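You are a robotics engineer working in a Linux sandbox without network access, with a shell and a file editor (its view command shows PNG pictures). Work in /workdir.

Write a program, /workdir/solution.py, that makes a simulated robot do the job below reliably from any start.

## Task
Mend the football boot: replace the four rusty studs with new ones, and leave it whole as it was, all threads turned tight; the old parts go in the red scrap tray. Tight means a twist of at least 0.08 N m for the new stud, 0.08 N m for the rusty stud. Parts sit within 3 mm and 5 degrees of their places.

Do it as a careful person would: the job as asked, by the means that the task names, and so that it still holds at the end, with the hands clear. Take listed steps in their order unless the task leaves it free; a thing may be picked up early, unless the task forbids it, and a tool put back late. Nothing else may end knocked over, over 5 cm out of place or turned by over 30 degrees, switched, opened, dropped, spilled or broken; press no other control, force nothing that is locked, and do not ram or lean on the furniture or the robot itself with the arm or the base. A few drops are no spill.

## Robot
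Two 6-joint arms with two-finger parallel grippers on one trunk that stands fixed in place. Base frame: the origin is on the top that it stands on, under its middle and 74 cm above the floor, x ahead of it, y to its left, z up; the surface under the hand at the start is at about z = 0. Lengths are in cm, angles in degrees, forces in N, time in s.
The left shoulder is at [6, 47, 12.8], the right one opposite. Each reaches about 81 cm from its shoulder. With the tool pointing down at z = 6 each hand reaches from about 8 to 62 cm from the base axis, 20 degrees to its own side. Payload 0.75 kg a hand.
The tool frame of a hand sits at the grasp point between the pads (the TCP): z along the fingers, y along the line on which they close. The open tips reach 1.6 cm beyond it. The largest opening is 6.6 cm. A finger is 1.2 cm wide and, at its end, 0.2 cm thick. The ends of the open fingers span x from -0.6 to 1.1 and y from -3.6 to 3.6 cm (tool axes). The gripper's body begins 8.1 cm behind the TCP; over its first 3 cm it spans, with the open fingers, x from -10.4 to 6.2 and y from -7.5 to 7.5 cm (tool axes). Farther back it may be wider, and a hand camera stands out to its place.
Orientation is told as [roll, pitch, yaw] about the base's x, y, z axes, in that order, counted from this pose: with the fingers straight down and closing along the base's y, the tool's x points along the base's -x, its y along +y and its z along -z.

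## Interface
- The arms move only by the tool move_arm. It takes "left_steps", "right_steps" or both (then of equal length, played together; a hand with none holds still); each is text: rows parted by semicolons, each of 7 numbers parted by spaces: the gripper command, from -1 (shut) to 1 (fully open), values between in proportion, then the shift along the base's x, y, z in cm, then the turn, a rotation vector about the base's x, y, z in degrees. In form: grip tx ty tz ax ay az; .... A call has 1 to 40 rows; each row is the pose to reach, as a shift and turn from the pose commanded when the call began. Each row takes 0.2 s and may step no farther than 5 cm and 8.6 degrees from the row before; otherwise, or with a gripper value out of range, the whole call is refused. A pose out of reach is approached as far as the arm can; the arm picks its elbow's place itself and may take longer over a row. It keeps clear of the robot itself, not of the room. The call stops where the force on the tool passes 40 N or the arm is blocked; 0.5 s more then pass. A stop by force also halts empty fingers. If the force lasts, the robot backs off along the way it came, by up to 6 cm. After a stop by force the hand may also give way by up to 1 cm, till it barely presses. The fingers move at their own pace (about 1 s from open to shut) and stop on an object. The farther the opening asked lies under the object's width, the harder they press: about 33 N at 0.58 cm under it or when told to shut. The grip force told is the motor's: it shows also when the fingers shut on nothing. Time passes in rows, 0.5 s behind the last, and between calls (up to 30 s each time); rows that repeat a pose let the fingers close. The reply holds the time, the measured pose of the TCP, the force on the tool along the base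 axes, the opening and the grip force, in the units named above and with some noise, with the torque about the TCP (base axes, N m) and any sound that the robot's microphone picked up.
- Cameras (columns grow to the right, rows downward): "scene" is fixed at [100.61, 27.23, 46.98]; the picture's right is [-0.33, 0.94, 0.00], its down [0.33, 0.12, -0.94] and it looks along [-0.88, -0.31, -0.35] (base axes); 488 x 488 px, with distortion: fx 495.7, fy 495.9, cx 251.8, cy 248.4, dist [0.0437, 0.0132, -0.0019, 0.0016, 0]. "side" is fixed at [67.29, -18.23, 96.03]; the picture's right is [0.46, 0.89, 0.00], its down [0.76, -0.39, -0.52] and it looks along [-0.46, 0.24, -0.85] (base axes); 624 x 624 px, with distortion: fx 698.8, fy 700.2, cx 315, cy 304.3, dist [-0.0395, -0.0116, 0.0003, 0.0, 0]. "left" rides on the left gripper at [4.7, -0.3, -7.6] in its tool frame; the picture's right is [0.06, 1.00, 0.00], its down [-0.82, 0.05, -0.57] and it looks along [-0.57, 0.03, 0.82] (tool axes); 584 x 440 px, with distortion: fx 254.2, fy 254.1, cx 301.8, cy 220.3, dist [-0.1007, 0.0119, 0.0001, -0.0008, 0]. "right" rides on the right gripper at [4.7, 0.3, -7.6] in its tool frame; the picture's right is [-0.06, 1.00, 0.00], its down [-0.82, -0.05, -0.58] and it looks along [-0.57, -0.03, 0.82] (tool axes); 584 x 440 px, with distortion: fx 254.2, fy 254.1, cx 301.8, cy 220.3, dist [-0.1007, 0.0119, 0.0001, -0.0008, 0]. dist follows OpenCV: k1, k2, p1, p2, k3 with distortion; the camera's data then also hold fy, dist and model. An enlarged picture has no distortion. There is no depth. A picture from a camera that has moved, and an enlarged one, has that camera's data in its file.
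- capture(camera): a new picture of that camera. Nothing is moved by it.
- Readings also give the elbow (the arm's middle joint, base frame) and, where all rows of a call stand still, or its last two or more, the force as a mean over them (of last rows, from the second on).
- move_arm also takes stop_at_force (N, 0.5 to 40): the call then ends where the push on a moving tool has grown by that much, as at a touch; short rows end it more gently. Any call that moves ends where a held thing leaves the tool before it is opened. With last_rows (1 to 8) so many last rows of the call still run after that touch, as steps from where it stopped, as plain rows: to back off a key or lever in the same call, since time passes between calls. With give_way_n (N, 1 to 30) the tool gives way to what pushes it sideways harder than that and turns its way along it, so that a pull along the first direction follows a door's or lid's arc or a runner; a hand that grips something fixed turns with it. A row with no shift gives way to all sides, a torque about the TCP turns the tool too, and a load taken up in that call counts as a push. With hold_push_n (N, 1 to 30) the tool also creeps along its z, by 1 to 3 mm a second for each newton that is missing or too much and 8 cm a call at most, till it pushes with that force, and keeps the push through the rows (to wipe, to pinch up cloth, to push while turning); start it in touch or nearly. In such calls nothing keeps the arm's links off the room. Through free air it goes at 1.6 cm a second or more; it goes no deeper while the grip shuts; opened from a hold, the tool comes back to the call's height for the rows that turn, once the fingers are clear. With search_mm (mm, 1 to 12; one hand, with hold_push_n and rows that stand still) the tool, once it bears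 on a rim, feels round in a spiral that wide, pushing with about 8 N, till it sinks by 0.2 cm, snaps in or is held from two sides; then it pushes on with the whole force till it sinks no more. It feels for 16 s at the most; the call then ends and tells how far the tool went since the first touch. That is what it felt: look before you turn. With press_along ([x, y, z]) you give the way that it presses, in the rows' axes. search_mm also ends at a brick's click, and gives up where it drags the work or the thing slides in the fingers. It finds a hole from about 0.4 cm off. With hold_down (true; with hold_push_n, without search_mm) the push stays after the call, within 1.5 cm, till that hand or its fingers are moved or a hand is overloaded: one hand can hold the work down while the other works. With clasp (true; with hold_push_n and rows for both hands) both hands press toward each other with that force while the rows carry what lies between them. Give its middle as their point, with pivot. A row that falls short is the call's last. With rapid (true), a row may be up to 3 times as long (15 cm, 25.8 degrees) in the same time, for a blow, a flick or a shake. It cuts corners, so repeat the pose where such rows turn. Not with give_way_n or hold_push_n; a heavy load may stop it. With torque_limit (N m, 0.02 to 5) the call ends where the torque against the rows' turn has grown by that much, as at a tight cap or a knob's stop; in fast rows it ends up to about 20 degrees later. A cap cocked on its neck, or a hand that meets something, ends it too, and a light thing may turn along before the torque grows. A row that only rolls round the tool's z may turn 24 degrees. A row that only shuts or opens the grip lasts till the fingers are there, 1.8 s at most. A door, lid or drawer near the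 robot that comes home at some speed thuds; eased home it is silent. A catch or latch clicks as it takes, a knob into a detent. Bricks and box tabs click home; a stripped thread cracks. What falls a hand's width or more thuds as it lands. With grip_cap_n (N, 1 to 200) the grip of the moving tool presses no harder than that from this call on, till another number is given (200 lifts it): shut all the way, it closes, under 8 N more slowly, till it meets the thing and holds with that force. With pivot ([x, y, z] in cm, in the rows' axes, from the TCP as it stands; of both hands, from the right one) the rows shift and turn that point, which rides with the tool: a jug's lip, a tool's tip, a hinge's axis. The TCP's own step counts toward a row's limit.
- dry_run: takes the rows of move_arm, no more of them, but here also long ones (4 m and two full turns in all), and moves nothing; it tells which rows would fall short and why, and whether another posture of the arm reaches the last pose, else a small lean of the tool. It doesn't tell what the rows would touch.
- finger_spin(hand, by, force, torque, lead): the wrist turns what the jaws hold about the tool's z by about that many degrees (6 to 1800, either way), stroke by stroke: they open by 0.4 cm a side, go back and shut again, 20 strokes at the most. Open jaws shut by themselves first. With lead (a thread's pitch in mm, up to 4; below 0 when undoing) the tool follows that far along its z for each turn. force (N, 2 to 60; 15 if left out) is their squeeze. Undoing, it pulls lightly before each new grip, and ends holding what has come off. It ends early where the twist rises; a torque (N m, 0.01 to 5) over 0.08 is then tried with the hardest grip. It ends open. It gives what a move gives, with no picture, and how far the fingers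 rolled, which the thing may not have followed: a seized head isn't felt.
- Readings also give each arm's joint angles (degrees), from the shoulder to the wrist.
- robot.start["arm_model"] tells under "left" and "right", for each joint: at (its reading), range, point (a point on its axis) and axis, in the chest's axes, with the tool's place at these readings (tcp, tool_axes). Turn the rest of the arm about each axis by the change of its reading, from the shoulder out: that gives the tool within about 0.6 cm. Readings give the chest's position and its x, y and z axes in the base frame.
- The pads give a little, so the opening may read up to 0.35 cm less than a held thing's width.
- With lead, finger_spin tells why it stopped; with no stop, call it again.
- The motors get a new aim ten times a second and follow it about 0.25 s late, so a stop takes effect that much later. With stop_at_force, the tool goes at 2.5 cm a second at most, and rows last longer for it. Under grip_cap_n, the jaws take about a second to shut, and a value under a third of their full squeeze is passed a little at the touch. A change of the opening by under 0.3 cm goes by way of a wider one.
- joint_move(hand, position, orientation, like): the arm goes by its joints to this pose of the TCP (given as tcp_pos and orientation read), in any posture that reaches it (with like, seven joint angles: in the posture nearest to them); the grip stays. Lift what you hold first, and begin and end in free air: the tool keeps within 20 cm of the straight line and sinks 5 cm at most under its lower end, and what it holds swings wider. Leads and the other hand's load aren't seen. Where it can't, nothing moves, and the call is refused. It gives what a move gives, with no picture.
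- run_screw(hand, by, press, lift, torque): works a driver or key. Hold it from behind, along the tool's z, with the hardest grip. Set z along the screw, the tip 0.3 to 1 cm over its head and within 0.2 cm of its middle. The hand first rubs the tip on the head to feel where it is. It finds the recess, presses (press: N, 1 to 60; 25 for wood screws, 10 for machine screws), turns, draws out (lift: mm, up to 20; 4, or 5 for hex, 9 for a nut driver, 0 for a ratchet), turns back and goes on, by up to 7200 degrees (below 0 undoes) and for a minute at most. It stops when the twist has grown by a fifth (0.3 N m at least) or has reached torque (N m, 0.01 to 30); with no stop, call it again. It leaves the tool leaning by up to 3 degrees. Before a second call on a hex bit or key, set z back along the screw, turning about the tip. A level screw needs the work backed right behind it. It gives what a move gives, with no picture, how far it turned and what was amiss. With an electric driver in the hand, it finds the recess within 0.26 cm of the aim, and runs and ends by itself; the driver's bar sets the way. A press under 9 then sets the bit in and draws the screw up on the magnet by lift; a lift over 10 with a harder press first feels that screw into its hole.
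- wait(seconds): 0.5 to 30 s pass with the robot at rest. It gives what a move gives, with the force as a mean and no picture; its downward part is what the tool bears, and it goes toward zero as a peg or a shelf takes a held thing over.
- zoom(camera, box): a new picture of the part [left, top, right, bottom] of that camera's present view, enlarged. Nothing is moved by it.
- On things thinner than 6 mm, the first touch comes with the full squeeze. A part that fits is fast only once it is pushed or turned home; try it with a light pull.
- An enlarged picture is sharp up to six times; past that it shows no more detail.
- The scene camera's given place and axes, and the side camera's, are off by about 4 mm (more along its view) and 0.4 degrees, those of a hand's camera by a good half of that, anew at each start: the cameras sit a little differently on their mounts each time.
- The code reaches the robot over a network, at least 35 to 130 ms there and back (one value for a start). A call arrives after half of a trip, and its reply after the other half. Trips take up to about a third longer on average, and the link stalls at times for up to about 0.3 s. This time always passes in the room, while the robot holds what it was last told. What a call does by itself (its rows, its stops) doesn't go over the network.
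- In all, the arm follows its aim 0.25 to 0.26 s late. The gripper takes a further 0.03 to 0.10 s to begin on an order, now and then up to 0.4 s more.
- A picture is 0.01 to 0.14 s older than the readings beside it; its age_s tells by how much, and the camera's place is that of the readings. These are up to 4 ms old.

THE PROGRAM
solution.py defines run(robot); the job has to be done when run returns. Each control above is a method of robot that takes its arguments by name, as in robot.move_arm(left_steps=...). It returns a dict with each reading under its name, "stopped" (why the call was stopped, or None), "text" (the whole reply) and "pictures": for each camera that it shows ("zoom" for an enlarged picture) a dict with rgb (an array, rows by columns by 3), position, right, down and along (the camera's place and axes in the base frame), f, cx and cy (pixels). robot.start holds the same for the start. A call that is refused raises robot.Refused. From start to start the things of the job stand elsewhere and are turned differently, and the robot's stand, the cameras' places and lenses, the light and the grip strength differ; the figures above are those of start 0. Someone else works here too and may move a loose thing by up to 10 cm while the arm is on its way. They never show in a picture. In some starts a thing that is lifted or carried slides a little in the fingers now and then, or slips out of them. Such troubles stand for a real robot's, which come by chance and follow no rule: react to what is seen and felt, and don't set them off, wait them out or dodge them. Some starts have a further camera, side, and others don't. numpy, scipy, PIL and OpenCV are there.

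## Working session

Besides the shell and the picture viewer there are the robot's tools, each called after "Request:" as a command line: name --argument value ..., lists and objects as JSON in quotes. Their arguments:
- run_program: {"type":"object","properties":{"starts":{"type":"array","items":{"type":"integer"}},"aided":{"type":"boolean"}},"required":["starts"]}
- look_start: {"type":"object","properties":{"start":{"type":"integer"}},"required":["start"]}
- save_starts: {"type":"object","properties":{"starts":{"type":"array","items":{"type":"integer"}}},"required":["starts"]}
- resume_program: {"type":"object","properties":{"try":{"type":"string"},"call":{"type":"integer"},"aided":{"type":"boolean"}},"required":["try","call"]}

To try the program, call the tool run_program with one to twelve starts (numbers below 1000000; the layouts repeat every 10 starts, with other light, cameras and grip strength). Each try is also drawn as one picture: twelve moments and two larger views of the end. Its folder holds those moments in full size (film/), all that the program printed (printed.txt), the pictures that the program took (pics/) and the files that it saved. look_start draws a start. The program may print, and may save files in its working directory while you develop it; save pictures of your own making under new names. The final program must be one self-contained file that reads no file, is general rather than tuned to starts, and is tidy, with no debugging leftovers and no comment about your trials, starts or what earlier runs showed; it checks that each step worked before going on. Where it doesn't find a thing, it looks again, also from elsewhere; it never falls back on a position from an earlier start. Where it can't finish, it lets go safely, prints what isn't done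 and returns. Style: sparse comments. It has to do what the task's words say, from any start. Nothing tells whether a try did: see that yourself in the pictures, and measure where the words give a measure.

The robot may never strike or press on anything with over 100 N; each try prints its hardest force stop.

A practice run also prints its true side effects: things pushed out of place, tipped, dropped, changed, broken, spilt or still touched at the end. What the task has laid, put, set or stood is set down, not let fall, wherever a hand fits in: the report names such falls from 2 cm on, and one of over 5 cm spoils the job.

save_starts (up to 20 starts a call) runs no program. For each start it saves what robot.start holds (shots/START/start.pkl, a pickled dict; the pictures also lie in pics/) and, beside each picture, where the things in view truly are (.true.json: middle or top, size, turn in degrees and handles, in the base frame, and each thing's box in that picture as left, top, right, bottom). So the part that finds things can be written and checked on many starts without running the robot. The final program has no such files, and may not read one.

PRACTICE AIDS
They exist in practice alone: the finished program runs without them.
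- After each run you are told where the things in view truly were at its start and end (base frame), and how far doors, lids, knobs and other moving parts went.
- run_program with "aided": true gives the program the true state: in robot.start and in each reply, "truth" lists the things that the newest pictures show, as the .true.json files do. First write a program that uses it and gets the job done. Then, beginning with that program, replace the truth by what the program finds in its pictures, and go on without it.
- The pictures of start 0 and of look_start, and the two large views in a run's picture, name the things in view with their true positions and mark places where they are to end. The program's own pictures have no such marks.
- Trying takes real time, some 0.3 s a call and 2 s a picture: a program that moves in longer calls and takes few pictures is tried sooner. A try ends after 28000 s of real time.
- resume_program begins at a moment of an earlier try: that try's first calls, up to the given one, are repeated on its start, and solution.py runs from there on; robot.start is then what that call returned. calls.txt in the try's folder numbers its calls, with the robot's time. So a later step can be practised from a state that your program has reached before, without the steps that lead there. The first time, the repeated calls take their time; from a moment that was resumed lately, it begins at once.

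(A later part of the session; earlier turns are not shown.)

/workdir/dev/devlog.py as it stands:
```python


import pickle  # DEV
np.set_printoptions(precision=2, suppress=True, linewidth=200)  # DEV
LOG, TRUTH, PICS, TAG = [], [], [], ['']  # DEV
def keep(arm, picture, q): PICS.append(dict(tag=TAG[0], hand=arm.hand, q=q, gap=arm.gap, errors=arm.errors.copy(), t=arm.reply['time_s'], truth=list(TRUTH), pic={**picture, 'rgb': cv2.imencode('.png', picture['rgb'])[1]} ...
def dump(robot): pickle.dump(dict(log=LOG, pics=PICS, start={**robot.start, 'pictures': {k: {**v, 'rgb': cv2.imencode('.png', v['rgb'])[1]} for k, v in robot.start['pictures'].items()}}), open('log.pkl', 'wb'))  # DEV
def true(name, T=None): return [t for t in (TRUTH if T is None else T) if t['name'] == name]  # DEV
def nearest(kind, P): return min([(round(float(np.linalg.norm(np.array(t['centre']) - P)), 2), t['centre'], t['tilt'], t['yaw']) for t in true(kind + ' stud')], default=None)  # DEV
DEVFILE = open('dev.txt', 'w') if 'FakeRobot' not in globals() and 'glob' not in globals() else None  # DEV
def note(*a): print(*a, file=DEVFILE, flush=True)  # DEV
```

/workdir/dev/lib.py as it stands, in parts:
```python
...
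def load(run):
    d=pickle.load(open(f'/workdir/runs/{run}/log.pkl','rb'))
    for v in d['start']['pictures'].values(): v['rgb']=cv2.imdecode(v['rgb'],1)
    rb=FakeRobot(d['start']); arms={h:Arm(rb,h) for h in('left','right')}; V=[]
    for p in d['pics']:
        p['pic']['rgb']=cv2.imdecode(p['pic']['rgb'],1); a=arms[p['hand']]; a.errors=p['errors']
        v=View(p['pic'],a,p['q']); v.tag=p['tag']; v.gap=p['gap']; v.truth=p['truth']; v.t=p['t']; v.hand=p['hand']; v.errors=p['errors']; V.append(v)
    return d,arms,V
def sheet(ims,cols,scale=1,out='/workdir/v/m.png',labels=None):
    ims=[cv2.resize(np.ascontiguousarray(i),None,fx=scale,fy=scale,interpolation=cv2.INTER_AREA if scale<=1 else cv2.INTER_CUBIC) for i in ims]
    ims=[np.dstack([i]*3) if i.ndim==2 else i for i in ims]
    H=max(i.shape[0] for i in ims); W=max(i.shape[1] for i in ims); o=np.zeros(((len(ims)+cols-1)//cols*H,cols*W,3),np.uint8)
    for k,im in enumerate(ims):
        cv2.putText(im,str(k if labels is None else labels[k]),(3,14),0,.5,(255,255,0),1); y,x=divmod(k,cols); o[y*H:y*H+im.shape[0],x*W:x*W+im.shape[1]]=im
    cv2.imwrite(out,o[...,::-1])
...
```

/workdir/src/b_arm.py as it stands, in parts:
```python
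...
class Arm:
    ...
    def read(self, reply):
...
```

Request:
run_program --starts '[0,2,4,8]' --aided true

```text
start 0: the program ran to its end; ended at 1142 s after 926 calls; force stops 0; side effects: none; picture: runs/024_start0/film.png
truly, at the start (base frame, cm): new stud middle [20.9, 24.9, 1.1], turned 39.0 degrees; new stud middle [34.3, 9.8, 15.1], turned -90.0 degrees; new stud middle [38.3, 25.2, 1.1], turned -61.0 degrees; new stud middle [37.7, 16.6, 1.1], turned -144.0 degrees; new stud middle [29.0, -8.2, 15.1], turned -90.0 degrees; new stud middle [40.6, 32.3, 1.1], turned 68.0 degrees; rusty stud middle [29.7, 9.8, 14.9], turned -90.0 degrees; rusty stud middle [28.8, -2.6, 14.9], turned -90.0 degrees; rusty stud middle [35.5, -2.6, 14.9], turned -90.0 degrees; rusty stud middle [34.9, -8.2, 14.9], turned -90.0 degrees; scrap top [29.2, -26.3, 0.4], turned -83.0 degrees; football boot middle [32.0, -0.7, 7.3], turned -90.0 degrees; stud board middle [31.0, 27.8, 0.9], turned -90.0 degrees; red scrap tray middle [29.2, -26.3, 1.2], turned -83.0 degrees
truly, at the end (base frame, cm): new stud middle [20.9, 24.9, 1.1], turned 39.0 degrees; new stud middle [34.3, 9.8, 15.1], turned -90.0 degrees; new stud middle [38.3, 25.2, 1.1], turned -61.0 degrees; new stud middle [37.7, 16.6, 1.1], turned -144.0 degrees; new stud middle [29.0, -8.2, 15.1], turned -90.0 degrees; new stud middle [48.6, 31.9, 1.1], turned 90.0 degrees; rusty stud middle [29.3, -27.7, 1.3], turned -106.0 degrees; rusty stud middle [29.0, -24.6, 1.3], turned 12.0 degrees; rusty stud middle [29.8, -30.2, 1.3], turned -17.0 degrees; rusty stud middle [28.7, -22.1, 1.3], turned 179.0 degrees; scrap top [29.3, -26.2, 0.4], turned -83.0 degrees; stud board middle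 [31.0, 27.8, 0.9], turned -90.0 degrees; red scrap tray middle [29.3, -26.2, 1.2], turned -83.0 degrees
Set a new stud into an empty socket. Not yet: the socket cannot be placed exactly.
Set a new stud into an empty socket. Not yet: the socket cannot be placed exactly.
Set a new stud into an empty socket. Not yet: the socket cannot be placed exactly.
Set a new stud into an empty socket. Not yet: the socket cannot be placed exactly.
Set a new stud into an empty socket. Not yet: the socket cannot be placed exactly.
Set a new stud into an empty socket. Not yet: the socket cannot be placed exactly.
Set a new stud into an empty socket. Not yet: the socket cannot be placed exactly.
Not done: Set a new stud into an empty socket.

start 2: the program ran to its end; ended at 1697 s after 1330 calls; force stops 0; side effects: none; picture: runs/024_start2/film.png
truly, at the start (base frame, cm): new stud middle [39.2, 30.2, 1.1], turned -97.0 degrees; new stud middle [34.4, 9.8, 15.1], turned -90.0 degrees; new stud middle [44.8, 3.6, 1.1], turned 134.0 degrees; new stud middle [43.1, 24.1, 1.1], turned 146.0 degrees; new stud middle [29.0, -8.2, 15.1], turned -90.0 degrees; new stud middle [35.2, 39.8, 1.1], turned -97.0 degrees; rusty stud middle [29.8, 9.8, 14.9], turned -90.0 degrees; rusty stud middle [28.8, -2.6, 14.9], turned -90.0 degrees; rusty stud middle [35.5, -2.6, 14.9], turned -90.0 degrees; rusty stud middle [34.9, -8.2, 14.9], turned -90.0 degrees; scrap top [28.7, -24.5, 0.4], turned -89.0 degrees; football boot middle [32.0, -0.7, 7.3], turned -90.0 degrees; stud board middle [31.0, 27.8, 0.9], turned -90.0 degrees; red scrap tray middle [28.7, -24.5, 1.2], turned -89.0 degrees
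truly, at the end (base frame, cm): new stud middle [28.8, -2.6, 15.1], turned -4.0 degrees; new stud middle [34.3, 9.8, 15.1], turned -90.0 degrees; new stud middle [34.9, -8.2, 15.6], turned -175.0 degrees; new stud middle [29.7, 9.8, 15.1], turned -31.0 degrees; new stud middle [29.0, -8.2, 15.1], turned -90.0 degrees; new stud middle [35.5, -2.6, 15.1], turned 126.0 degrees; rusty stud middle [28.9, -25.7, 1.3], turned -46.0 degrees; rusty stud middle [28.8, -23.0, 1.3], turned 175.0 degrees; rusty stud middle [28.9, -28.5, 1.3], turned -18.0 degrees; rusty stud middle [28.6, -20.2, 1.3], turned -33.0 degrees; scrap top [28.9, -24.3, 0.4], turned -89.0 degrees; stud board middle [31.0, 27.8, 0.9], turned -90.0 degrees; red scrap tray middle [28.9, -24.3, 1.2], turned -89.0 degrees
Set a new stud into an empty socket. Not yet: the socket cannot be placed exactly.
Turn a new stud tight. Not yet: the boot cannot be placed exactly.
Turn a new stud tight. Not yet: the boot cannot be placed exactly.
Turn a new stud tight. Not yet: the boot cannot be placed exactly.
Turn a new stud tight. Not yet: the boot cannot be placed exactly.
Turn a new stud tight. Not yet: the boot cannot be placed exactly.
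Turn a new stud tight. Not yet: the boot cannot be placed exactly.
Turn a new stud tight. Not yet: the boot cannot be placed exactly.
Not done: Turn a new stud tight.

start 4: the program ran to its end; ended at 168 s after 180 calls; force stops 0; side effects: none; picture: runs/024_start4/film.png
truly, at the start (base frame, cm): new stud middle [43.9, 28.6, 1.1], turned 97.0 degrees; new stud middle [39.4, 14.8, 15.1], turned -90.0 degrees; new stud middle [42.7, 19.5, 0.9], turned -151.0 degrees; new stud middle [26.4, 28.6, 0.9], turned 91.0 degrees; new stud middle [34.0, -3.2, 15.1], turned -90.0 degrees; new stud middle [48.5, 24.6, 1.1], turned -2.0 degrees; rusty stud middle [34.8, 14.8, 14.9], turned -90.0 degrees; rusty stud middle [33.8, 2.4, 14.9], turned -90.0 degrees; rusty stud middle [40.5, 2.4, 14.9], turned -90.0 degrees; rusty stud middle [39.9, -3.2, 14.9], turned -90.0 degrees; scrap top [39.9, -25.2, 0.4], turned -87.0 degrees; football boot middle [37.0, 4.3, 7.3], turned -90.0 degrees; stud board middle [36.0, 32.8, 0.9], turned -90.0 degrees; red scrap tray middle [39.9, -25.2, 1.2], turned -87.0 degrees
truly, at the end (base frame, cm): new stud middle [43.9, 28.6, 1.1], turned 97.0 degrees; new stud middle [39.4, 14.8, 15.1], turned -90.0 degrees; new stud middle [42.7, 19.5, 0.9], turned -151.0 degrees; new stud middle [26.4, 28.6, 0.9], turned 91.0 degrees; new stud middle [34.0, -3.2, 15.1], turned -90.0 degrees; new stud middle [48.5, 24.6, 1.1], turned -2.0 degrees; rusty stud middle [34.8, 14.8, 14.9], turned -90.0 degrees; rusty stud middle [33.8, 2.4, 14.9], turned -90.0 degrees; rusty stud middle [40.5, 2.4, 14.9], turned -90.0 degrees; rusty stud middle [39.9, -3.2, 14.9], turned -90.0 degrees; scrap top [39.9, -25.2, 0.4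], turned -87.0 degrees; stud board middle [36.0, 32.8, 0.9], turned -90.0 degrees; red scrap tray middle [39.9, -25.2, 1.2], turned -87.0 degrees
Calibrate an arm. Not yet: the pictures of the boot do not agree.
The boot is mended.

start 8: the program ran to its end; ended at 1191 s after 975 calls; force stops 0; side effects: none; picture: runs/024_start8/film.png
truly, at the start (base frame, cm): new stud middle [44.5, 25.3, 1.1], turned 13.0 degrees; new stud middle [34.4, 9.8, 15.1], turned -90.0 degrees; new stud middle [39.7, 34.8, 1.1], turned 142.0 degrees; new stud middle [40.6, 28.6, 0.9], turned 97.0 degrees; new stud middle [29.0, -8.2, 15.1], turned -90.0 degrees; new stud middle [39.1, 23.1, 0.9], turned -85.0 degrees; rusty stud middle [29.8, 9.8, 14.9], turned -90.0 degrees; rusty stud middle [28.8, -2.6, 14.9], turned -90.0 degrees; rusty stud middle [35.5, -2.6, 14.9], turned -90.0 degrees; rusty stud middle [34.9, -8.2, 14.9], turned -90.0 degrees; scrap top [35.0, -28.3, 0.4], turned -70.0 degrees; football boot middle [32.0, -0.7, 7.3], turned -90.0 degrees; stud board middle [31.0, 27.8, 0.9], turned -90.0 degrees; red scrap tray middle [35.0, -28.3, 1.2], turned -70.0 degrees
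truly, at the end (base frame, cm): new stud middle [49.9, 37.9, 1.1], turned 29.0 degrees; new stud middle [34.3, 9.8, 15.1], turned -90.0 degrees; new stud middle [28.8, -2.6, 15.1], turned -6.0 degrees; new stud middle [40.6, 28.6, 0.9], turned 97.0 degrees; new stud middle [29.0, -8.2, 15.1], turned -90.0 degrees; new stud middle [39.1, 23.1, 0.9], turned -85.0 degrees; rusty stud middle [35.7, -29.8, 1.3], turned -136.0 degrees; rusty stud middle [34.8, -27.1, 1.3], turned -61.0 degrees; rusty stud middle [36.4, -32.2, 1.3], turned 0.0 degrees; rusty stud middle [33.6, -24.3, 1.3], turned -179.0 degrees; scrap top [35.3, -28.5, 0.4], turned -70.0 degrees; stud board middle [31.0, 27.8, 0.9], turned -90.0 degrees; red scrap tray middle [35.3, -28.5, 1.2], turned -70.0 degrees
Set a new stud into an empty socket. Not yet: the socket cannot be placed exactly.
Set a new stud into an empty socket. Not yet: the socket cannot be placed exactly.
Set a new stud into an empty socket. Not yet: the socket cannot be placed exactly.
Set a new stud into an empty socket. Not yet: the socket cannot be placed exactly.
Set a new stud into an empty socket. Not yet: the socket cannot be placed exactly.
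Set a new stud into an empty socket. Not yet: the socket cannot be placed exactly.
Set a new stud into an empty socket. Not yet: the socket cannot be placed exactly.
Not done: Set a new stud into an empty socket.
```

```bash
cd /workdir; cut -c1-250 runs/024_start4/dev.txt; echo; sed -n '/STEP fit/,$p' runs/024_start2/dev.txt | grep -v -E '^     hold|stock|^        twist|inspect' | cut -c1-230 | head -90
```

```text
STEP learn ['right'] 0.0
TROUBLE the pictures of the boot do not agree
STEP learn ['right'] 37.4
calibrated right 9 [ 2.38  0.47 -0.59 -7.78 -1.45  0.59 -0.16 -0.22 -0.61 -0.03  0.11  0.23 -0.28 -0.24 -0.01] [  37.58   12.19    0.      0.      0.   -179.3 ] 7.249245252451336 ['new', 'new', 'new', 'new', 'new', 'new']
STEP look_round ['right'] 67.4
  stock None [ 40.4  -25.65   3.  ] [('new', array([48.55, 24.47]), 0.77)]
STEP learn ['left'] 87.7
calibrated left 10 [-0.51 -0.24 -0.43  1.38  0.82 -2.7   0.08 -0.09 -0.16 -0.18  0.1   0.41 -0.27 -0.12  0.  ] [  37.31   12.85    0.      0.      0.   -180.61] 7.944870963037881 ['new', 'new', 'new', 'new', 'new', 'new']
STEP look_round ['left'] 126.5
  stock [36.35 32.1   0.  ] [ 40.4  -25.65   3.  ] [('new', array([26.91, 27.86]), np.float64(1.5)), ('new', array([48.92, 23.78]), np.float64(1.3)), ('new', array([44.19, 27.85]), np.float64(1.3)), ('new', array([43.02, 18.81]), np.float64(1.2)), ('
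STEP review [] 145.1
  tray [ 40.4  -25.95   3.  ] 0.76 [ 40.4  -25.65   3.  ] [([39.9, -25.2, 1.2], -87.0)]
  count 0 [('scrap', array([], dtype=float64), np.float64(110.00000000000003)), ('scrap', array([], dtype=float64), np.float64(116.83000000000003))]
  review ['new', 'new', 'new', 'new', 'new', 'new']

STEP fit [] 590.5
  costs [[1.8, 1.8, 2.5, 3.7], [0.2, 0.7, 1.4, 2.8], [0.2, 0.7, 1.4, 2.8], [8.4, 99.0, 8.8, 99.0]]
  pick left new pitch 0 lean 0 cost 0.1 3.2 shift [ 0.01 -0.    0.  ] match 0.77 (0.3, [35.2, 39.8, 1.1], 0, -97.0)
     gap 1.61 [-0.04 -0.01  0.03] 33.2
TROUBLE the socket cannot be placed exactly
STEP empty_hand ['left'] 727.4
  set down left [50.  36.   0.9] tilt 0 lean 0 [-0.03 -0.02 -0.2 ] 1.63 736.8
STEP fit [] 739.8
  costs [[8.0, 99.0, 8.7, 99.0], [1.8, 1.8, 2.5, 3.7], [0.2, 0.7, 1.4, 2.8], [0.9, 1.5, 2.2, 3.6]]
  pick left new pitch 5 lean 5 cost 0.3 3.2 shift [-0.02 -0.    0.  ] match 0.78 (0.33, [39.2, 30.2, 1.1], 0, -97.0)
     gap 1.61 [-0.06  0.01 -0.05] 32.6
  insert 2 left pitch 5 cost 0.4 shift [ 0.16 -0.    0.14] [31.95 -0.65  0.01 -0.38  2.06 -0.24] stud off (array([-0.05,  0.04,  0.19]), 1)
     lowered 0 0 [-0.06  0.1  -0.1 ] 1.61 13.0
     pull True 0.01 1.61 [-5.1, 13.0, -22.6] 783.1
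STEP finish [2] 786.1
  seat 2 right 2 [31.78 -0.54 -0.05  0.4   0.32  0.07] new [([32.0, -0.8, 7.3], -90.0)]
     stroke 0 q6 129 twist 0.04 1.66 None
     stroke 1 q6 129 twist 0.07 1.63 None
     stroke 2 q6 129 twist 0.02 1.61 None
     stroke 3 q6 129 twist 0.03 1.61 None
     stroke 4 q6 129 twist 0.03 1.66 None
     stroke 5 q6 -82 twist -0.04 0.0 stopped in row 6 (right hand): the torque grew by the amount asked; th
     stroke 5 q6 -158 twist -0.14 1.61 stopped in row 2 (right hand): the torque grew by the amount asked; th
STEP fit [] 887.5
  costs [[0.9, 2.2, 3.8], [9.2, 99.0, 99.0], [1.7, 2.5, 4.0]]
  pick left new pitch -10 lean 10 cost 1.6 3.2 shift [0.01 0.   0.  ] match 0.74 (0.52, [50.3, 35.9, 1.1], 0, -95.0)
     gap 1.63 [-0.01  0.01  0.11] 32.7
  insert 3 left pitch -10 cost 0.6 shift [ 0.12 -0.12  0.22] [31.91 -0.65  0.11 -0.67 -0.19 -0.18] stud off (array([0.09, 0.05, 0.01]), 0)
     lowered 0 0 [ 0.    0.03 -0.06] 1.63 10.2
     pull True 0.01 1.63 [-2.9, 4.6, -17.9] 915.4
STEP finish [3] 918.4
  seat 3 right 2 [31.77 -0.54 -0.12 -0.18 -0.52  0.24] new [([32.0, -0.8, 7.3], -90.0)]
     stroke 0 q6 130 twist 0.05 1.61 None
     stroke 1 q6 130 twist 0.09 1.63 None
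     stroke 2 q6 129 twist 0.02 1.63 None
     stroke 3 q6 129 twist 0.05 1.66 None
     stroke 4 q6 130 twist 0.04 1.61 None
     stroke 5 q6 -98 twist -0.09 1.61 stopped in row 5 (right hand): the torque grew by the amount asked; th
STEP fit [] 1009.5
  costs [[9.9, 99.0], [1.6, 3.8]]
  pick left new pitch 20 lean 20 cost 2.2 3.2 shift [0.01 0.03 0.  ] match 0.77 (0.5, [44.8, 3.6, 1.1], 0, 134.0)
     gap 1.66 [ 0.12  0.01 -0.16] 32.7
  insert 5 left pitch 20 cost 1.6 shift [ 0.  -0.  -0.1] [31.84 -0.51 -0.13  0.31  0.18 -0.39] stud off (array([ 0.  , -0.11, -0.04]), 1)
     lowered 0 0 [-0.06  0.03 -0.04] 1.66 12.0
     pull True 0.13 1.66 [-9.0, 10.9, -24.1] 1045.0
STEP finish [5] 1048.0
  seat 5 right 1 [31.74 -0.54 -0.09 -0.03 -0.27 -0.06] new [([32.0, -0.8, 7.3], -90.0)]
  seat 5 right 1 [31.73 -0.53 -0.08  0.01 -0.22 -0.04] new [([32.0, -0.8, 7.3], -90.0)]
  seat 5 right 1 [31.75 -0.55 -0.05 -0.05 -0.18  0.03] new [([32.0, -0.8, 7.3], -90.0)]
  seat 5 right 1 [31.74 -0.53 -0.08 -0.08 -0.19  0.04] new [([32.0, -0.8, 7.3], -90.0)]
TROUBLE the boot cannot be placed exactly
STEP finish [5] 1122.2
  seat 5 right 1 [31.73 -0.53 -0.1  -0.09 -0.22  0.03] new [([32.0, -0.8, 7.3], -90.0)]
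  seat 5 right 1 [31.74 -0.55 -0.08  0.   -0.22 -0.05] new [([32.0, -0.8, 7.3], -90.0)]
  seat 5 right 1 [31.73 -0.52 -0.1  -0.04 -0.19 -0.02] new [([32.0, -0.8, 7.3], -90.0)]
  seat 5 right 1 [31.73 -0.54 -0.08 -0.02 -0.24  0.02] new [([32.0, -0.8, 7.3], -90.0)]
TROUBLE the boot cannot be placed exactly
STEP finish [5] 1195.2
  seat 5 right 1 [31.76 -0.55 -0.09 -0.02 -0.24 -0.04] new [([32.0, -0.8, 7.3], -90.0)]
  seat 5 right 1 [31.75 -0.52 -0.09  0.03 -0.17 -0.03] new [([32.0, -0.8, 7.3], -90.0)]
  seat 5 right 1 [31.75 -0.53 -0.1   0.01 -0.29 -0.03] new [([32.0, -0.8, 7.3], -90.0)]
  seat 5 right 1 [31.73 -0.54 -0.09 -0.02 -0.19  0.03] new [([32.0, -0.8, 7.3], -90.0)]
TROUBLE the boot cannot be placed exactly
STEP finish [5] 1268.3
  seat 5 right 1 [31.75 -0.54 -0.07 -0.04 -0.19  0.  ] new [([32.0, -0.8, 7.3], -90.0)]
  seat 5 right 1 [31.74 -0.53 -0.11  0.02 -0.26 -0.06] new [([32.0, -0.8, 7.3], -90.0)]
  seat 5 right 1 [31.75 -0.55 -0.06 -0.   -0.18 -0.04] new [([32.0, -0.8, 7.3], -90.0)]
  seat 5 right 1 [31.75 -0.49 -0.1   0.05 -0.27 -0.03] new [([32.0, -0.8, 7.3], -90.0)]
TROUBLE the boot cannot be placed exactly
STEP finish [5] 1341.2
  seat 5 right 1 [31.73 -0.52 -0.09 -0.01 -0.23  0.02] new [([32.0, -0.8, 7.3], -90.0)]
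  seat 5 right 1 [31.72 -0.54 -0.07  0.01 -0.18 -0.04] new [([32.0, -0.8, 7.3], -90.0)]
  seat 5 right 1 [31.73 -0.54 -0.08 -0.08 -0.21  0.04] new [([32.0, -0.8, 7.3], -90.0)]
  seat 5 right 1 [31.73 -0.52 -0.11  0.   -0.21 -0.01] new [([32.0, -0.8, 7.3], -90.0)]
TROUBLE the boot cannot be placed exactly
STEP finish [5] 1414.0
  seat 5 right 1 [31.73 -0.53 -0.07  0.04 -0.24  0.  ] new [([32.0, -0.8, 7.3], -90.0)]
  seat 5 right 1 [31.76 -0.5  -0.13 -0.07 -0.2  -0.  ] new [([32.0, -0.8, 7.3], -90.0)]
  seat 5 right 1 [31.73 -0.5  -0.08 -0.   -0.19 -0.04] new [([32.0, -0.8, 7.3], -90.0)]
  seat 5 right 1 [31.71 -0.53 -0.08 -0.02 -0.2  -0.04] new [([32.0, -0.8, 7.3], -90.0)]
TROUBLE the boot cannot be placed exactly
STEP finish [5] 1486.7
  seat 5 right 1 [31.76 -0.51 -0.13 -0.07 -0.19 -0.02] new [([32.0, -0.8, 7.3], -90.0)]
  seat 5 right 1 [31.75 -0.52 -0.09 -0.07 -0.24  0.02] new [([32.0, -0.8, 7.3], -90.0)]
  seat 5 right 1 [31.75 -0.54 -0.09 -0.01 -0.19 -0.03] new [([32.0, -0.8, 7.3], -90.0)]
  seat 5 right 1 [31.77 -0.51 -0.12  0.01 -0.25 -0.08] new [([32.0, -0.8, 7.3], -90.0)]
TROUBLE the boot cannot be placed exactly
STEP fit [] 1559.5
  costs [[9.7]]
  pick left new pitch 65 lean 46 cost 3.7 3.2 shift [ 0.01 -0.05  0.  ] match 0.98 (0.33, [39.6, 15.5, 0.9], 112, 164.0)
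```

```bash
cd /workdir; sed -n '/STEP fit/,$p' runs/024_start0/dev.txt | cut -c1-230 | head -24; python3 - <<'E'
exec(open('/workdir/dev/lib.py').read())
ims=[];lab=[]
for run,n in (('024_start0',4),('024_start8',4),('024_start2',0)):
    d,arms,V=load(run); S=[v for v in V if v.tag=='insert'][:n] if n else [v for v in V if v.tag=='seat'][-8:-4]
    ims+=[v.rgb for v in S]; lab+=['%s %.0f'%(run[-1],v.t) for v in S]
sheet(ims,4,.55,labels=lab)
E
```

```text
STEP fit [] 527.3
  inspect left new [37.18 16.77  0.87] tilt 0 0 match 0.79 [(0.84, 0), (0.6, 111), (0.55, 111), (0.48, 90)] (0.6, [37.7, 16.6, 1.1], 0, -144.0)
  inspect left new [20.4  25.01  1.17] tilt 0 0 match 0.76 [(0.87, 0), (0.64, 111), (0.63, 111), (0.55, 90)] (0.52, [20.9, 24.9, 1.1], 0, 39.0)
  inspect left new [40.07 32.45  0.83] tilt 0 0 match 0.79 [(0.84, 0), (0.72, 111), (0.72, 111), (0.57, 90)] (0.61, [40.6, 32.3, 1.1], 0, 68.0)
  inspect left new [37.79 25.36  0.87] tilt 0 0 match 0.80 [(0.88, 0), (0.63, 111), (0.59, 111), (0.52, 90)] (0.58, [38.3, 25.2, 1.1], 0, -61.0)
  costs [[4.0, 3.9, 3.9, 3.8], [0.1, 0.6, 1.2, 2.4], [0.2, 0.9, 1.5, 3.0], [1.3, 1.7, 2.2, 3.7]]
  pick left new pitch 0 lean 0 cost 0.1 3.2 shift [-0.01 -0.01  0.  ] match 0.82 (0.62, [40.6, 32.3, 1.1], 0, 68.0)
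     gap 1.63 [-0.03  0.05  0.06] 33.3
       refused left [ 67.  24.  35.  -3. 103. 113.] [ 61.  28.  35.  -0. 106. -53.] 1.63
       followed [ 0.1  0.7 -0.  -0.   0.1  0.4]
TROUBLE the socket cannot be placed exactly
STEP empty_hand ['left'] 636.2
  set down left [48.  32.   0.9] tilt 0 lean 0 [ 0.09 -0.05 -0.14] 1.63 645.3
STEP fit [] 648.0
  inspect left new [48.2  31.92  0.71] tilt 0 0 match 0.74 [(0.8, 0), (0.6, 111), (0.57, 111), (0.44, 90)] (0.65, [48.7, 31.8, 1.1], 0, 85.0)
  costs [[3.6, 3.8, 3.7, 3.8], [0.1, 0.6, 1.2, 2.4], [1.3, 1.7, 2.2, 3.7], [0.5, 1.2, 1.9, 3.3]]
  pick left new pitch 0 lean 0 cost 0.4 3.2 shift [0.01 0.02 0.  ] match 0.78 (0.64, [48.7, 31.8, 1.1], 0, 85.0)
     gap 1.63 [-0.03  0.03  0.07] 33.5
TROUBLE the socket cannot be placed exactly
STEP empty_hand ['left'] 711.9
  set down left [48.  32.   0.9] tilt 0 lean 0 [ 0.08  0.02 -0.11] 1.63 720.6
STEP fit [] 723.3
  inspect left new [48.15 32.01  0.75] tilt 0 0 match 0.74 [(0.79, 0), (0.6, 111), (0.54, 111), (0.44, 90)] (0.67, [48.7, 31.9, 1.1], 0, 88.0)
  costs [[3.7, 3.8, 3.8, 3.8], [0.1, 0.6, 1.2, 2.4], [1.3, 1.7, 2.2, 3.7], [0.4, 1.1, 1.8, 3.2]]
```

View /workdir/v/m.png

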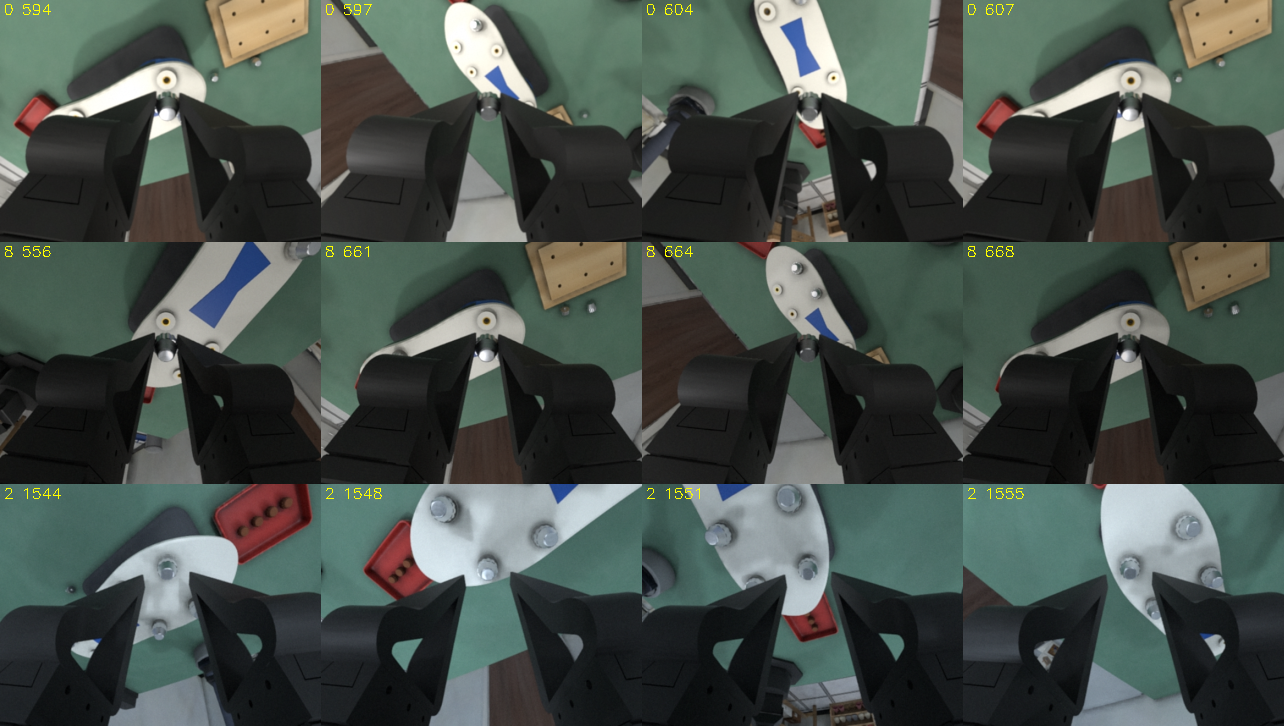

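```bash
cd /workdir; grep -A22 'STEP finish \[2\]' runs/024_start2/dev.txt | cut -c1-170;  grep -A12 'stroke 4 q6 130' runs/024_start2/dev.txt | head -12| cut -c1-170; sed -n '/STEP fit \[\] 1559/,$p' runs/024_start2/dev.txt | cut -c1-220; grep -A32 'pick left new' runs/024_start8/dev.txt | head -32 | cut -c1-220; sed -n '/STEP scrap/,/STEP remove/p' runs/024_start0/dev.txt | cut -c1-200
```

```text
STEP finish [2] 786.1
  seat 2 right 2 [31.78 -0.54 -0.05  0.4   0.32  0.07] new [([32.0, -0.8, 7.3], -90.0)]
     hold 2 right gap 1.66 [0.01 0.06 0.13] trim 0.00 [-0.9, 0.6, -1.1] 803.8
     stroke 0 q6 129 twist 0.04 1.66 None
     hold 2 right gap 1.63 [-0.03  0.   -0.04] trim 0.00 [0.0, 0.7, 0.0] 815.4
     stroke 1 q6 129 twist 0.07 1.63 None
     hold 2 right gap 1.61 [-0.02 -0.02 -0.04] trim 0.00 [4.5, 9.0, 3.1] 829.7
     stroke 2 q6 129 twist 0.02 1.61 None
     hold 2 right gap 1.61 [0.03 0.05 0.03] trim 0.00 [-1.6, -3.7, 0.9] 843.5
     stroke 3 q6 129 twist 0.03 1.61 None
     hold 2 right gap 1.66 [0.   0.02 0.03] trim 0.00 [-5.0, -7.3, -2.5] 855.1
     stroke 4 q6 129 twist 0.03 1.66 None
     hold 2 right gap 1.66 [0.01 0.03 0.05] trim 0.00 [0.1, -2.8, 0.1] 866.0
     stroke 5 q6 -82 twist -0.04 0.0 stopped in row 6 (right hand): the torque grew by the amount asked; th
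        twist 0.05 q6 -78 0.0
        twist 0.00 q6 -73 0.0
        twist 0.05 q6 -68 0.0
        twist 0.07 q6 -63 0.0
        twist 0.12 q6 -58 0.0
        twist 0.18 q6 -53 0.0
        twist 0.14 q6 -50 0.0
        twist 0.17 q6 -45 0.0
     hold 2 right gap 1.66 [-0.03 -0.01 -0.07] trim 0.00 [-2.1, -3.4, -0.4] 881.9
     stroke 4 q6 130 twist 0.04 1.61 None
     hold 3 right gap 1.61 [ 0.04  0.02 -0.05] trim 0.00 [7.8, 12.5, 6.1] 1001.7
     stroke 5 q6 -98 twist -0.09 1.61 stopped in row 5 (right hand): the torque grew by the amount asked; th
        twist 0.14 q6 -94 1.61
        twist 0.17 q6 -90 1.61
        twist 0.19 q6 -85 1.61
        twist 0.20 q6 -81 1.61
STEP fit [] 1009.5
  costs [[9.9, 99.0], [1.6, 3.8]]
  pick left new pitch 20 lean 20 cost 2.2 3.2 shift [0.01 0.03 0.  ] match 0.77 (0.5, [44.8, 3.6, 1.1], 0, 134.0)
     gap 1.66 [ 0.12  0.01 -0.16] 32.7
  insert 5 left pitch 20 cost 1.6 shift [ 0.  -0.  -0.1] [31.84 -0.51 -0.13  0.31  0.18 -0.39] stud off (array([ 0.  , -0.11, -0.04]), 1)
STEP fit [] 1559.5
  costs [[9.7]]
  pick left new pitch 65 lean 46 cost 3.7 3.2 shift [ 0.01 -0.05  0.  ] match 0.98 (0.33, [39.6, 15.5, 0.9], 112, 164.0)
     gap 1.63 [ 0.04  0.06 -0.03] 32.9
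  insert 0 left pitch 65 cost 6.0 shift [ 0.01 -0.01  0.2 ] [31.76 -0.52  0.06  0.05  0.15 -0.12] stud off (array([-0.08, -0.1 , -0.03]), 2)
     lowered 0 0 [-0.04  0.03  0.  ] 1.61 8.7
     pull True 0.03 1.61 [7.0, -4.1, -13.2] 1591.3
STEP finish [0] 1594.1
  seat 0 left 2 [31.82 -0.54 -0.04 -0.05  0.35 -0.12] new [([32.0, -0.8, 7.3], -90.0)]
     hold 0 left gap 1.61 [-0.01 -0.03 -0.02] trim 0.00 [0.6, -1.6, 1.7] 1611.3
     stroke 0 q6 -129 twist 0.02 1.61 None
     hold 0 left gap 1.61 [-0.02  0.02  0.11] trim 0.00 [-0.7, 0.2, -0.2] 1622.2
     stroke 1 q6 -130 twist 0.10 1.63 None
     hold 0 left gap 1.63 [-0.02 -0.05  0.06] trim 0.00 [-1.5, 1.4, -0.4] 1635.9
     stroke 2 q6 -129 twist 0.02 1.61 None
     hold 0 left gap 1.66 [-0.03 -0.01  0.12] trim 0.00 [-0.8, 2.0, -0.4] 1646.8
     stroke 3 q6 -129 twist 0.03 1.66 None
     hold 0 left gap 1.66 [-0.03  0.   -0.03] trim 0.00 [1.9, -2.4, 0.5] 1658.6
     stroke 4 q6 -129 twist 0.04 1.63 None
     hold 0 left gap 1.63 [-0.02 -0.03  0.07] trim 0.00 [-0.9, 0.9, -0.1] 1669.5
     stroke 5 q6 97 twist -0.18 1.54 stopped in row 5 (left hand): the torque grew by the amount asked; the
        twist 0.14 q6 94 1.5
        twist 0.03 q6 88 1.45
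        twist 0.07 q6 83 1.36
        twist 0.12 q6 78 1.29
        twist 0.16 q6 73 1.2
        twist 0.10 q6 68 1.06
        twist 0.03 q6 63 0.0
        twist 0.00 q6 63 0.0
     hold 0 left gap 1.61 [-0.03 -0.01 -0.06] trim 0.00 [-1.5, 1.1, 0.6] 1685.4
     stroke 5 q6 154 twist -0.03 1.61 stopped in row 3 (left hand): the torque grew by the amount asked; the
        twist 0.09 q6 152 1.61
        twist 0.16 q6 147 1.61
        twist 0.17 q6 142 1.61
        twist 0.15 q6 139 1.61
        twist 0.16 q6 134 1.61
        twist 0.32 q6 129 1.61
        twist 0.32 q6 126 1.61
  pick left new pitch -5 lean 5 cost 0.3 3.2 shift [0.01 0.03 0.  ] match 0.82 (0.26, [39.7, 34.8, 1.1], 0, 142.0)
     gap 1.64 [ 0.01 -0.02  0.05] 33.3
  insert 2 left pitch -5 cost 0.3 shift [ 0.06 -0.09 -0.12] [32.31 -0.71 -0.1   0.7   0.71  0.76] stud off (array([-0.01,  0.02,  0.2 ]), 1)
     lowered 0 0 [-0.04  0.01  0.14] 1.64 17.0
     pull True 0.01 1.64 [-7.5, 16.5, -25.6] 562.4
STEP finish [2] 565.1
  seat 2 right 2 [32.26 -0.71 -0.01 -0.07 -0.02 -0.14] new [([32.0, -0.7, 7.3], -90.0)]
     hold 2 right gap 1.64 [-0.    0.02 -0.09] trim 0.00 [-4.6, -7.7, -4.0] 579.6
     stroke 0 q6 129 twist 0.01 1.62 None
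     hold 2 right gap 1.62 [-0.03  0.   -0.12] trim 0.00 [-4.0, -7.4, -3.6] 591.0
     stroke 1 q6 129 twist 0.06 1.62 None
     hold 2 right gap 1.61 [-0.03  0.01 -0.09] trim 0.00 [-5.0, -7.9, -3.4] 603.1
     stroke 2 q6 129 twist 0.04 1.63 None
     hold 2 right gap 1.66 [-0.    0.04 -0.04] trim 0.00 [-3.0, -4.5, 1.1] 614.3
     stroke 3 q6 129 twist 0.04 1.66 None
     hold 2 right gap 1.66 [-0.05 -0.01 -0.07] trim 0.00 [4.2, 8.8, 4.6] 624.6
     stroke 4 q6 129 twist 0.02 1.66 None
     hold 2 right gap 1.62 [0.02 0.04 0.01] trim 0.00 [4.0, 7.2, 2.5] 635.2
     stroke 5 q6 -86 twist -0.04 1.62 stopped in row 6 (right hand): the torque grew by the amount asked; th
        twist 0.10 q6 -83 1.62
        twist 0.18 q6 -79 1.62
        twist 0.19 q6 -74 1.62
        twist 0.19 q6 -71 1.62
STEP fit [] 642.6
  costs [[99.0, 99.0, 99.0], [0.1, 1.3, 2.8], [7.4, 7.6, 9.5]]
  pick left new pitch 0 lean 0 cost 0.0 3.2 shift [-0.01  0.    0.  ] match 0.80 (0.27, [44.5, 25.3, 1.1], 0, 13.0)
     gap 1.62 [-0.04  0.03  0.03] 33.1
       refused left [ 63.  14.  51.   2.  97. 105.] [  61.    8.   65.    3.   81. -167.] 1.62
       followed [ 0.2  2.1  0.4 -0.1 -0.2  0.3]
TROUBLE the socket cannot be placed exactly
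STEP empty_hand ['left'] 702.1
  set down left [50.  38.   0.9] tilt 0 lean 0 [-0.03 -0.01 -0.05] 1.62 710.1
STEP scrap [] 198.9
       by hub right [ 80.  51.  34.  -3. 112. 158.] [78. 28. 80.  1. 71. 37.] False False
  inspect right rusty [16.31  0.04  0.86] tilt 0 0 match 0.80 [(2.22, 0), (2.16, 90), (2.13, 90)] (0.37, [16.6, -0.2, 0.9], 0, -76.0)
  pick right rusty pitch 0 lean 0 cost 0.3 3.2 shift [-0.03  0.03  0.  ] match 0.78 (0.42, [16.6, -0.2, 0.9], 0, -76.0)
     gap 1.66 [-0.01  0.08  0.04] 33.1
  tray [ 28.85 -26.4    7.5 ] 0.55 [ 28.85 -26.1    7.5 ] [([29.2, -26.3, 1.2], -83.0)]
  set down right [ 29.03 -27.49   1.3 ] tilt 0 lean 0 [ 0.05  0.02 -0.12] 1.66 251.4
STEP remove [2] 254.1
```

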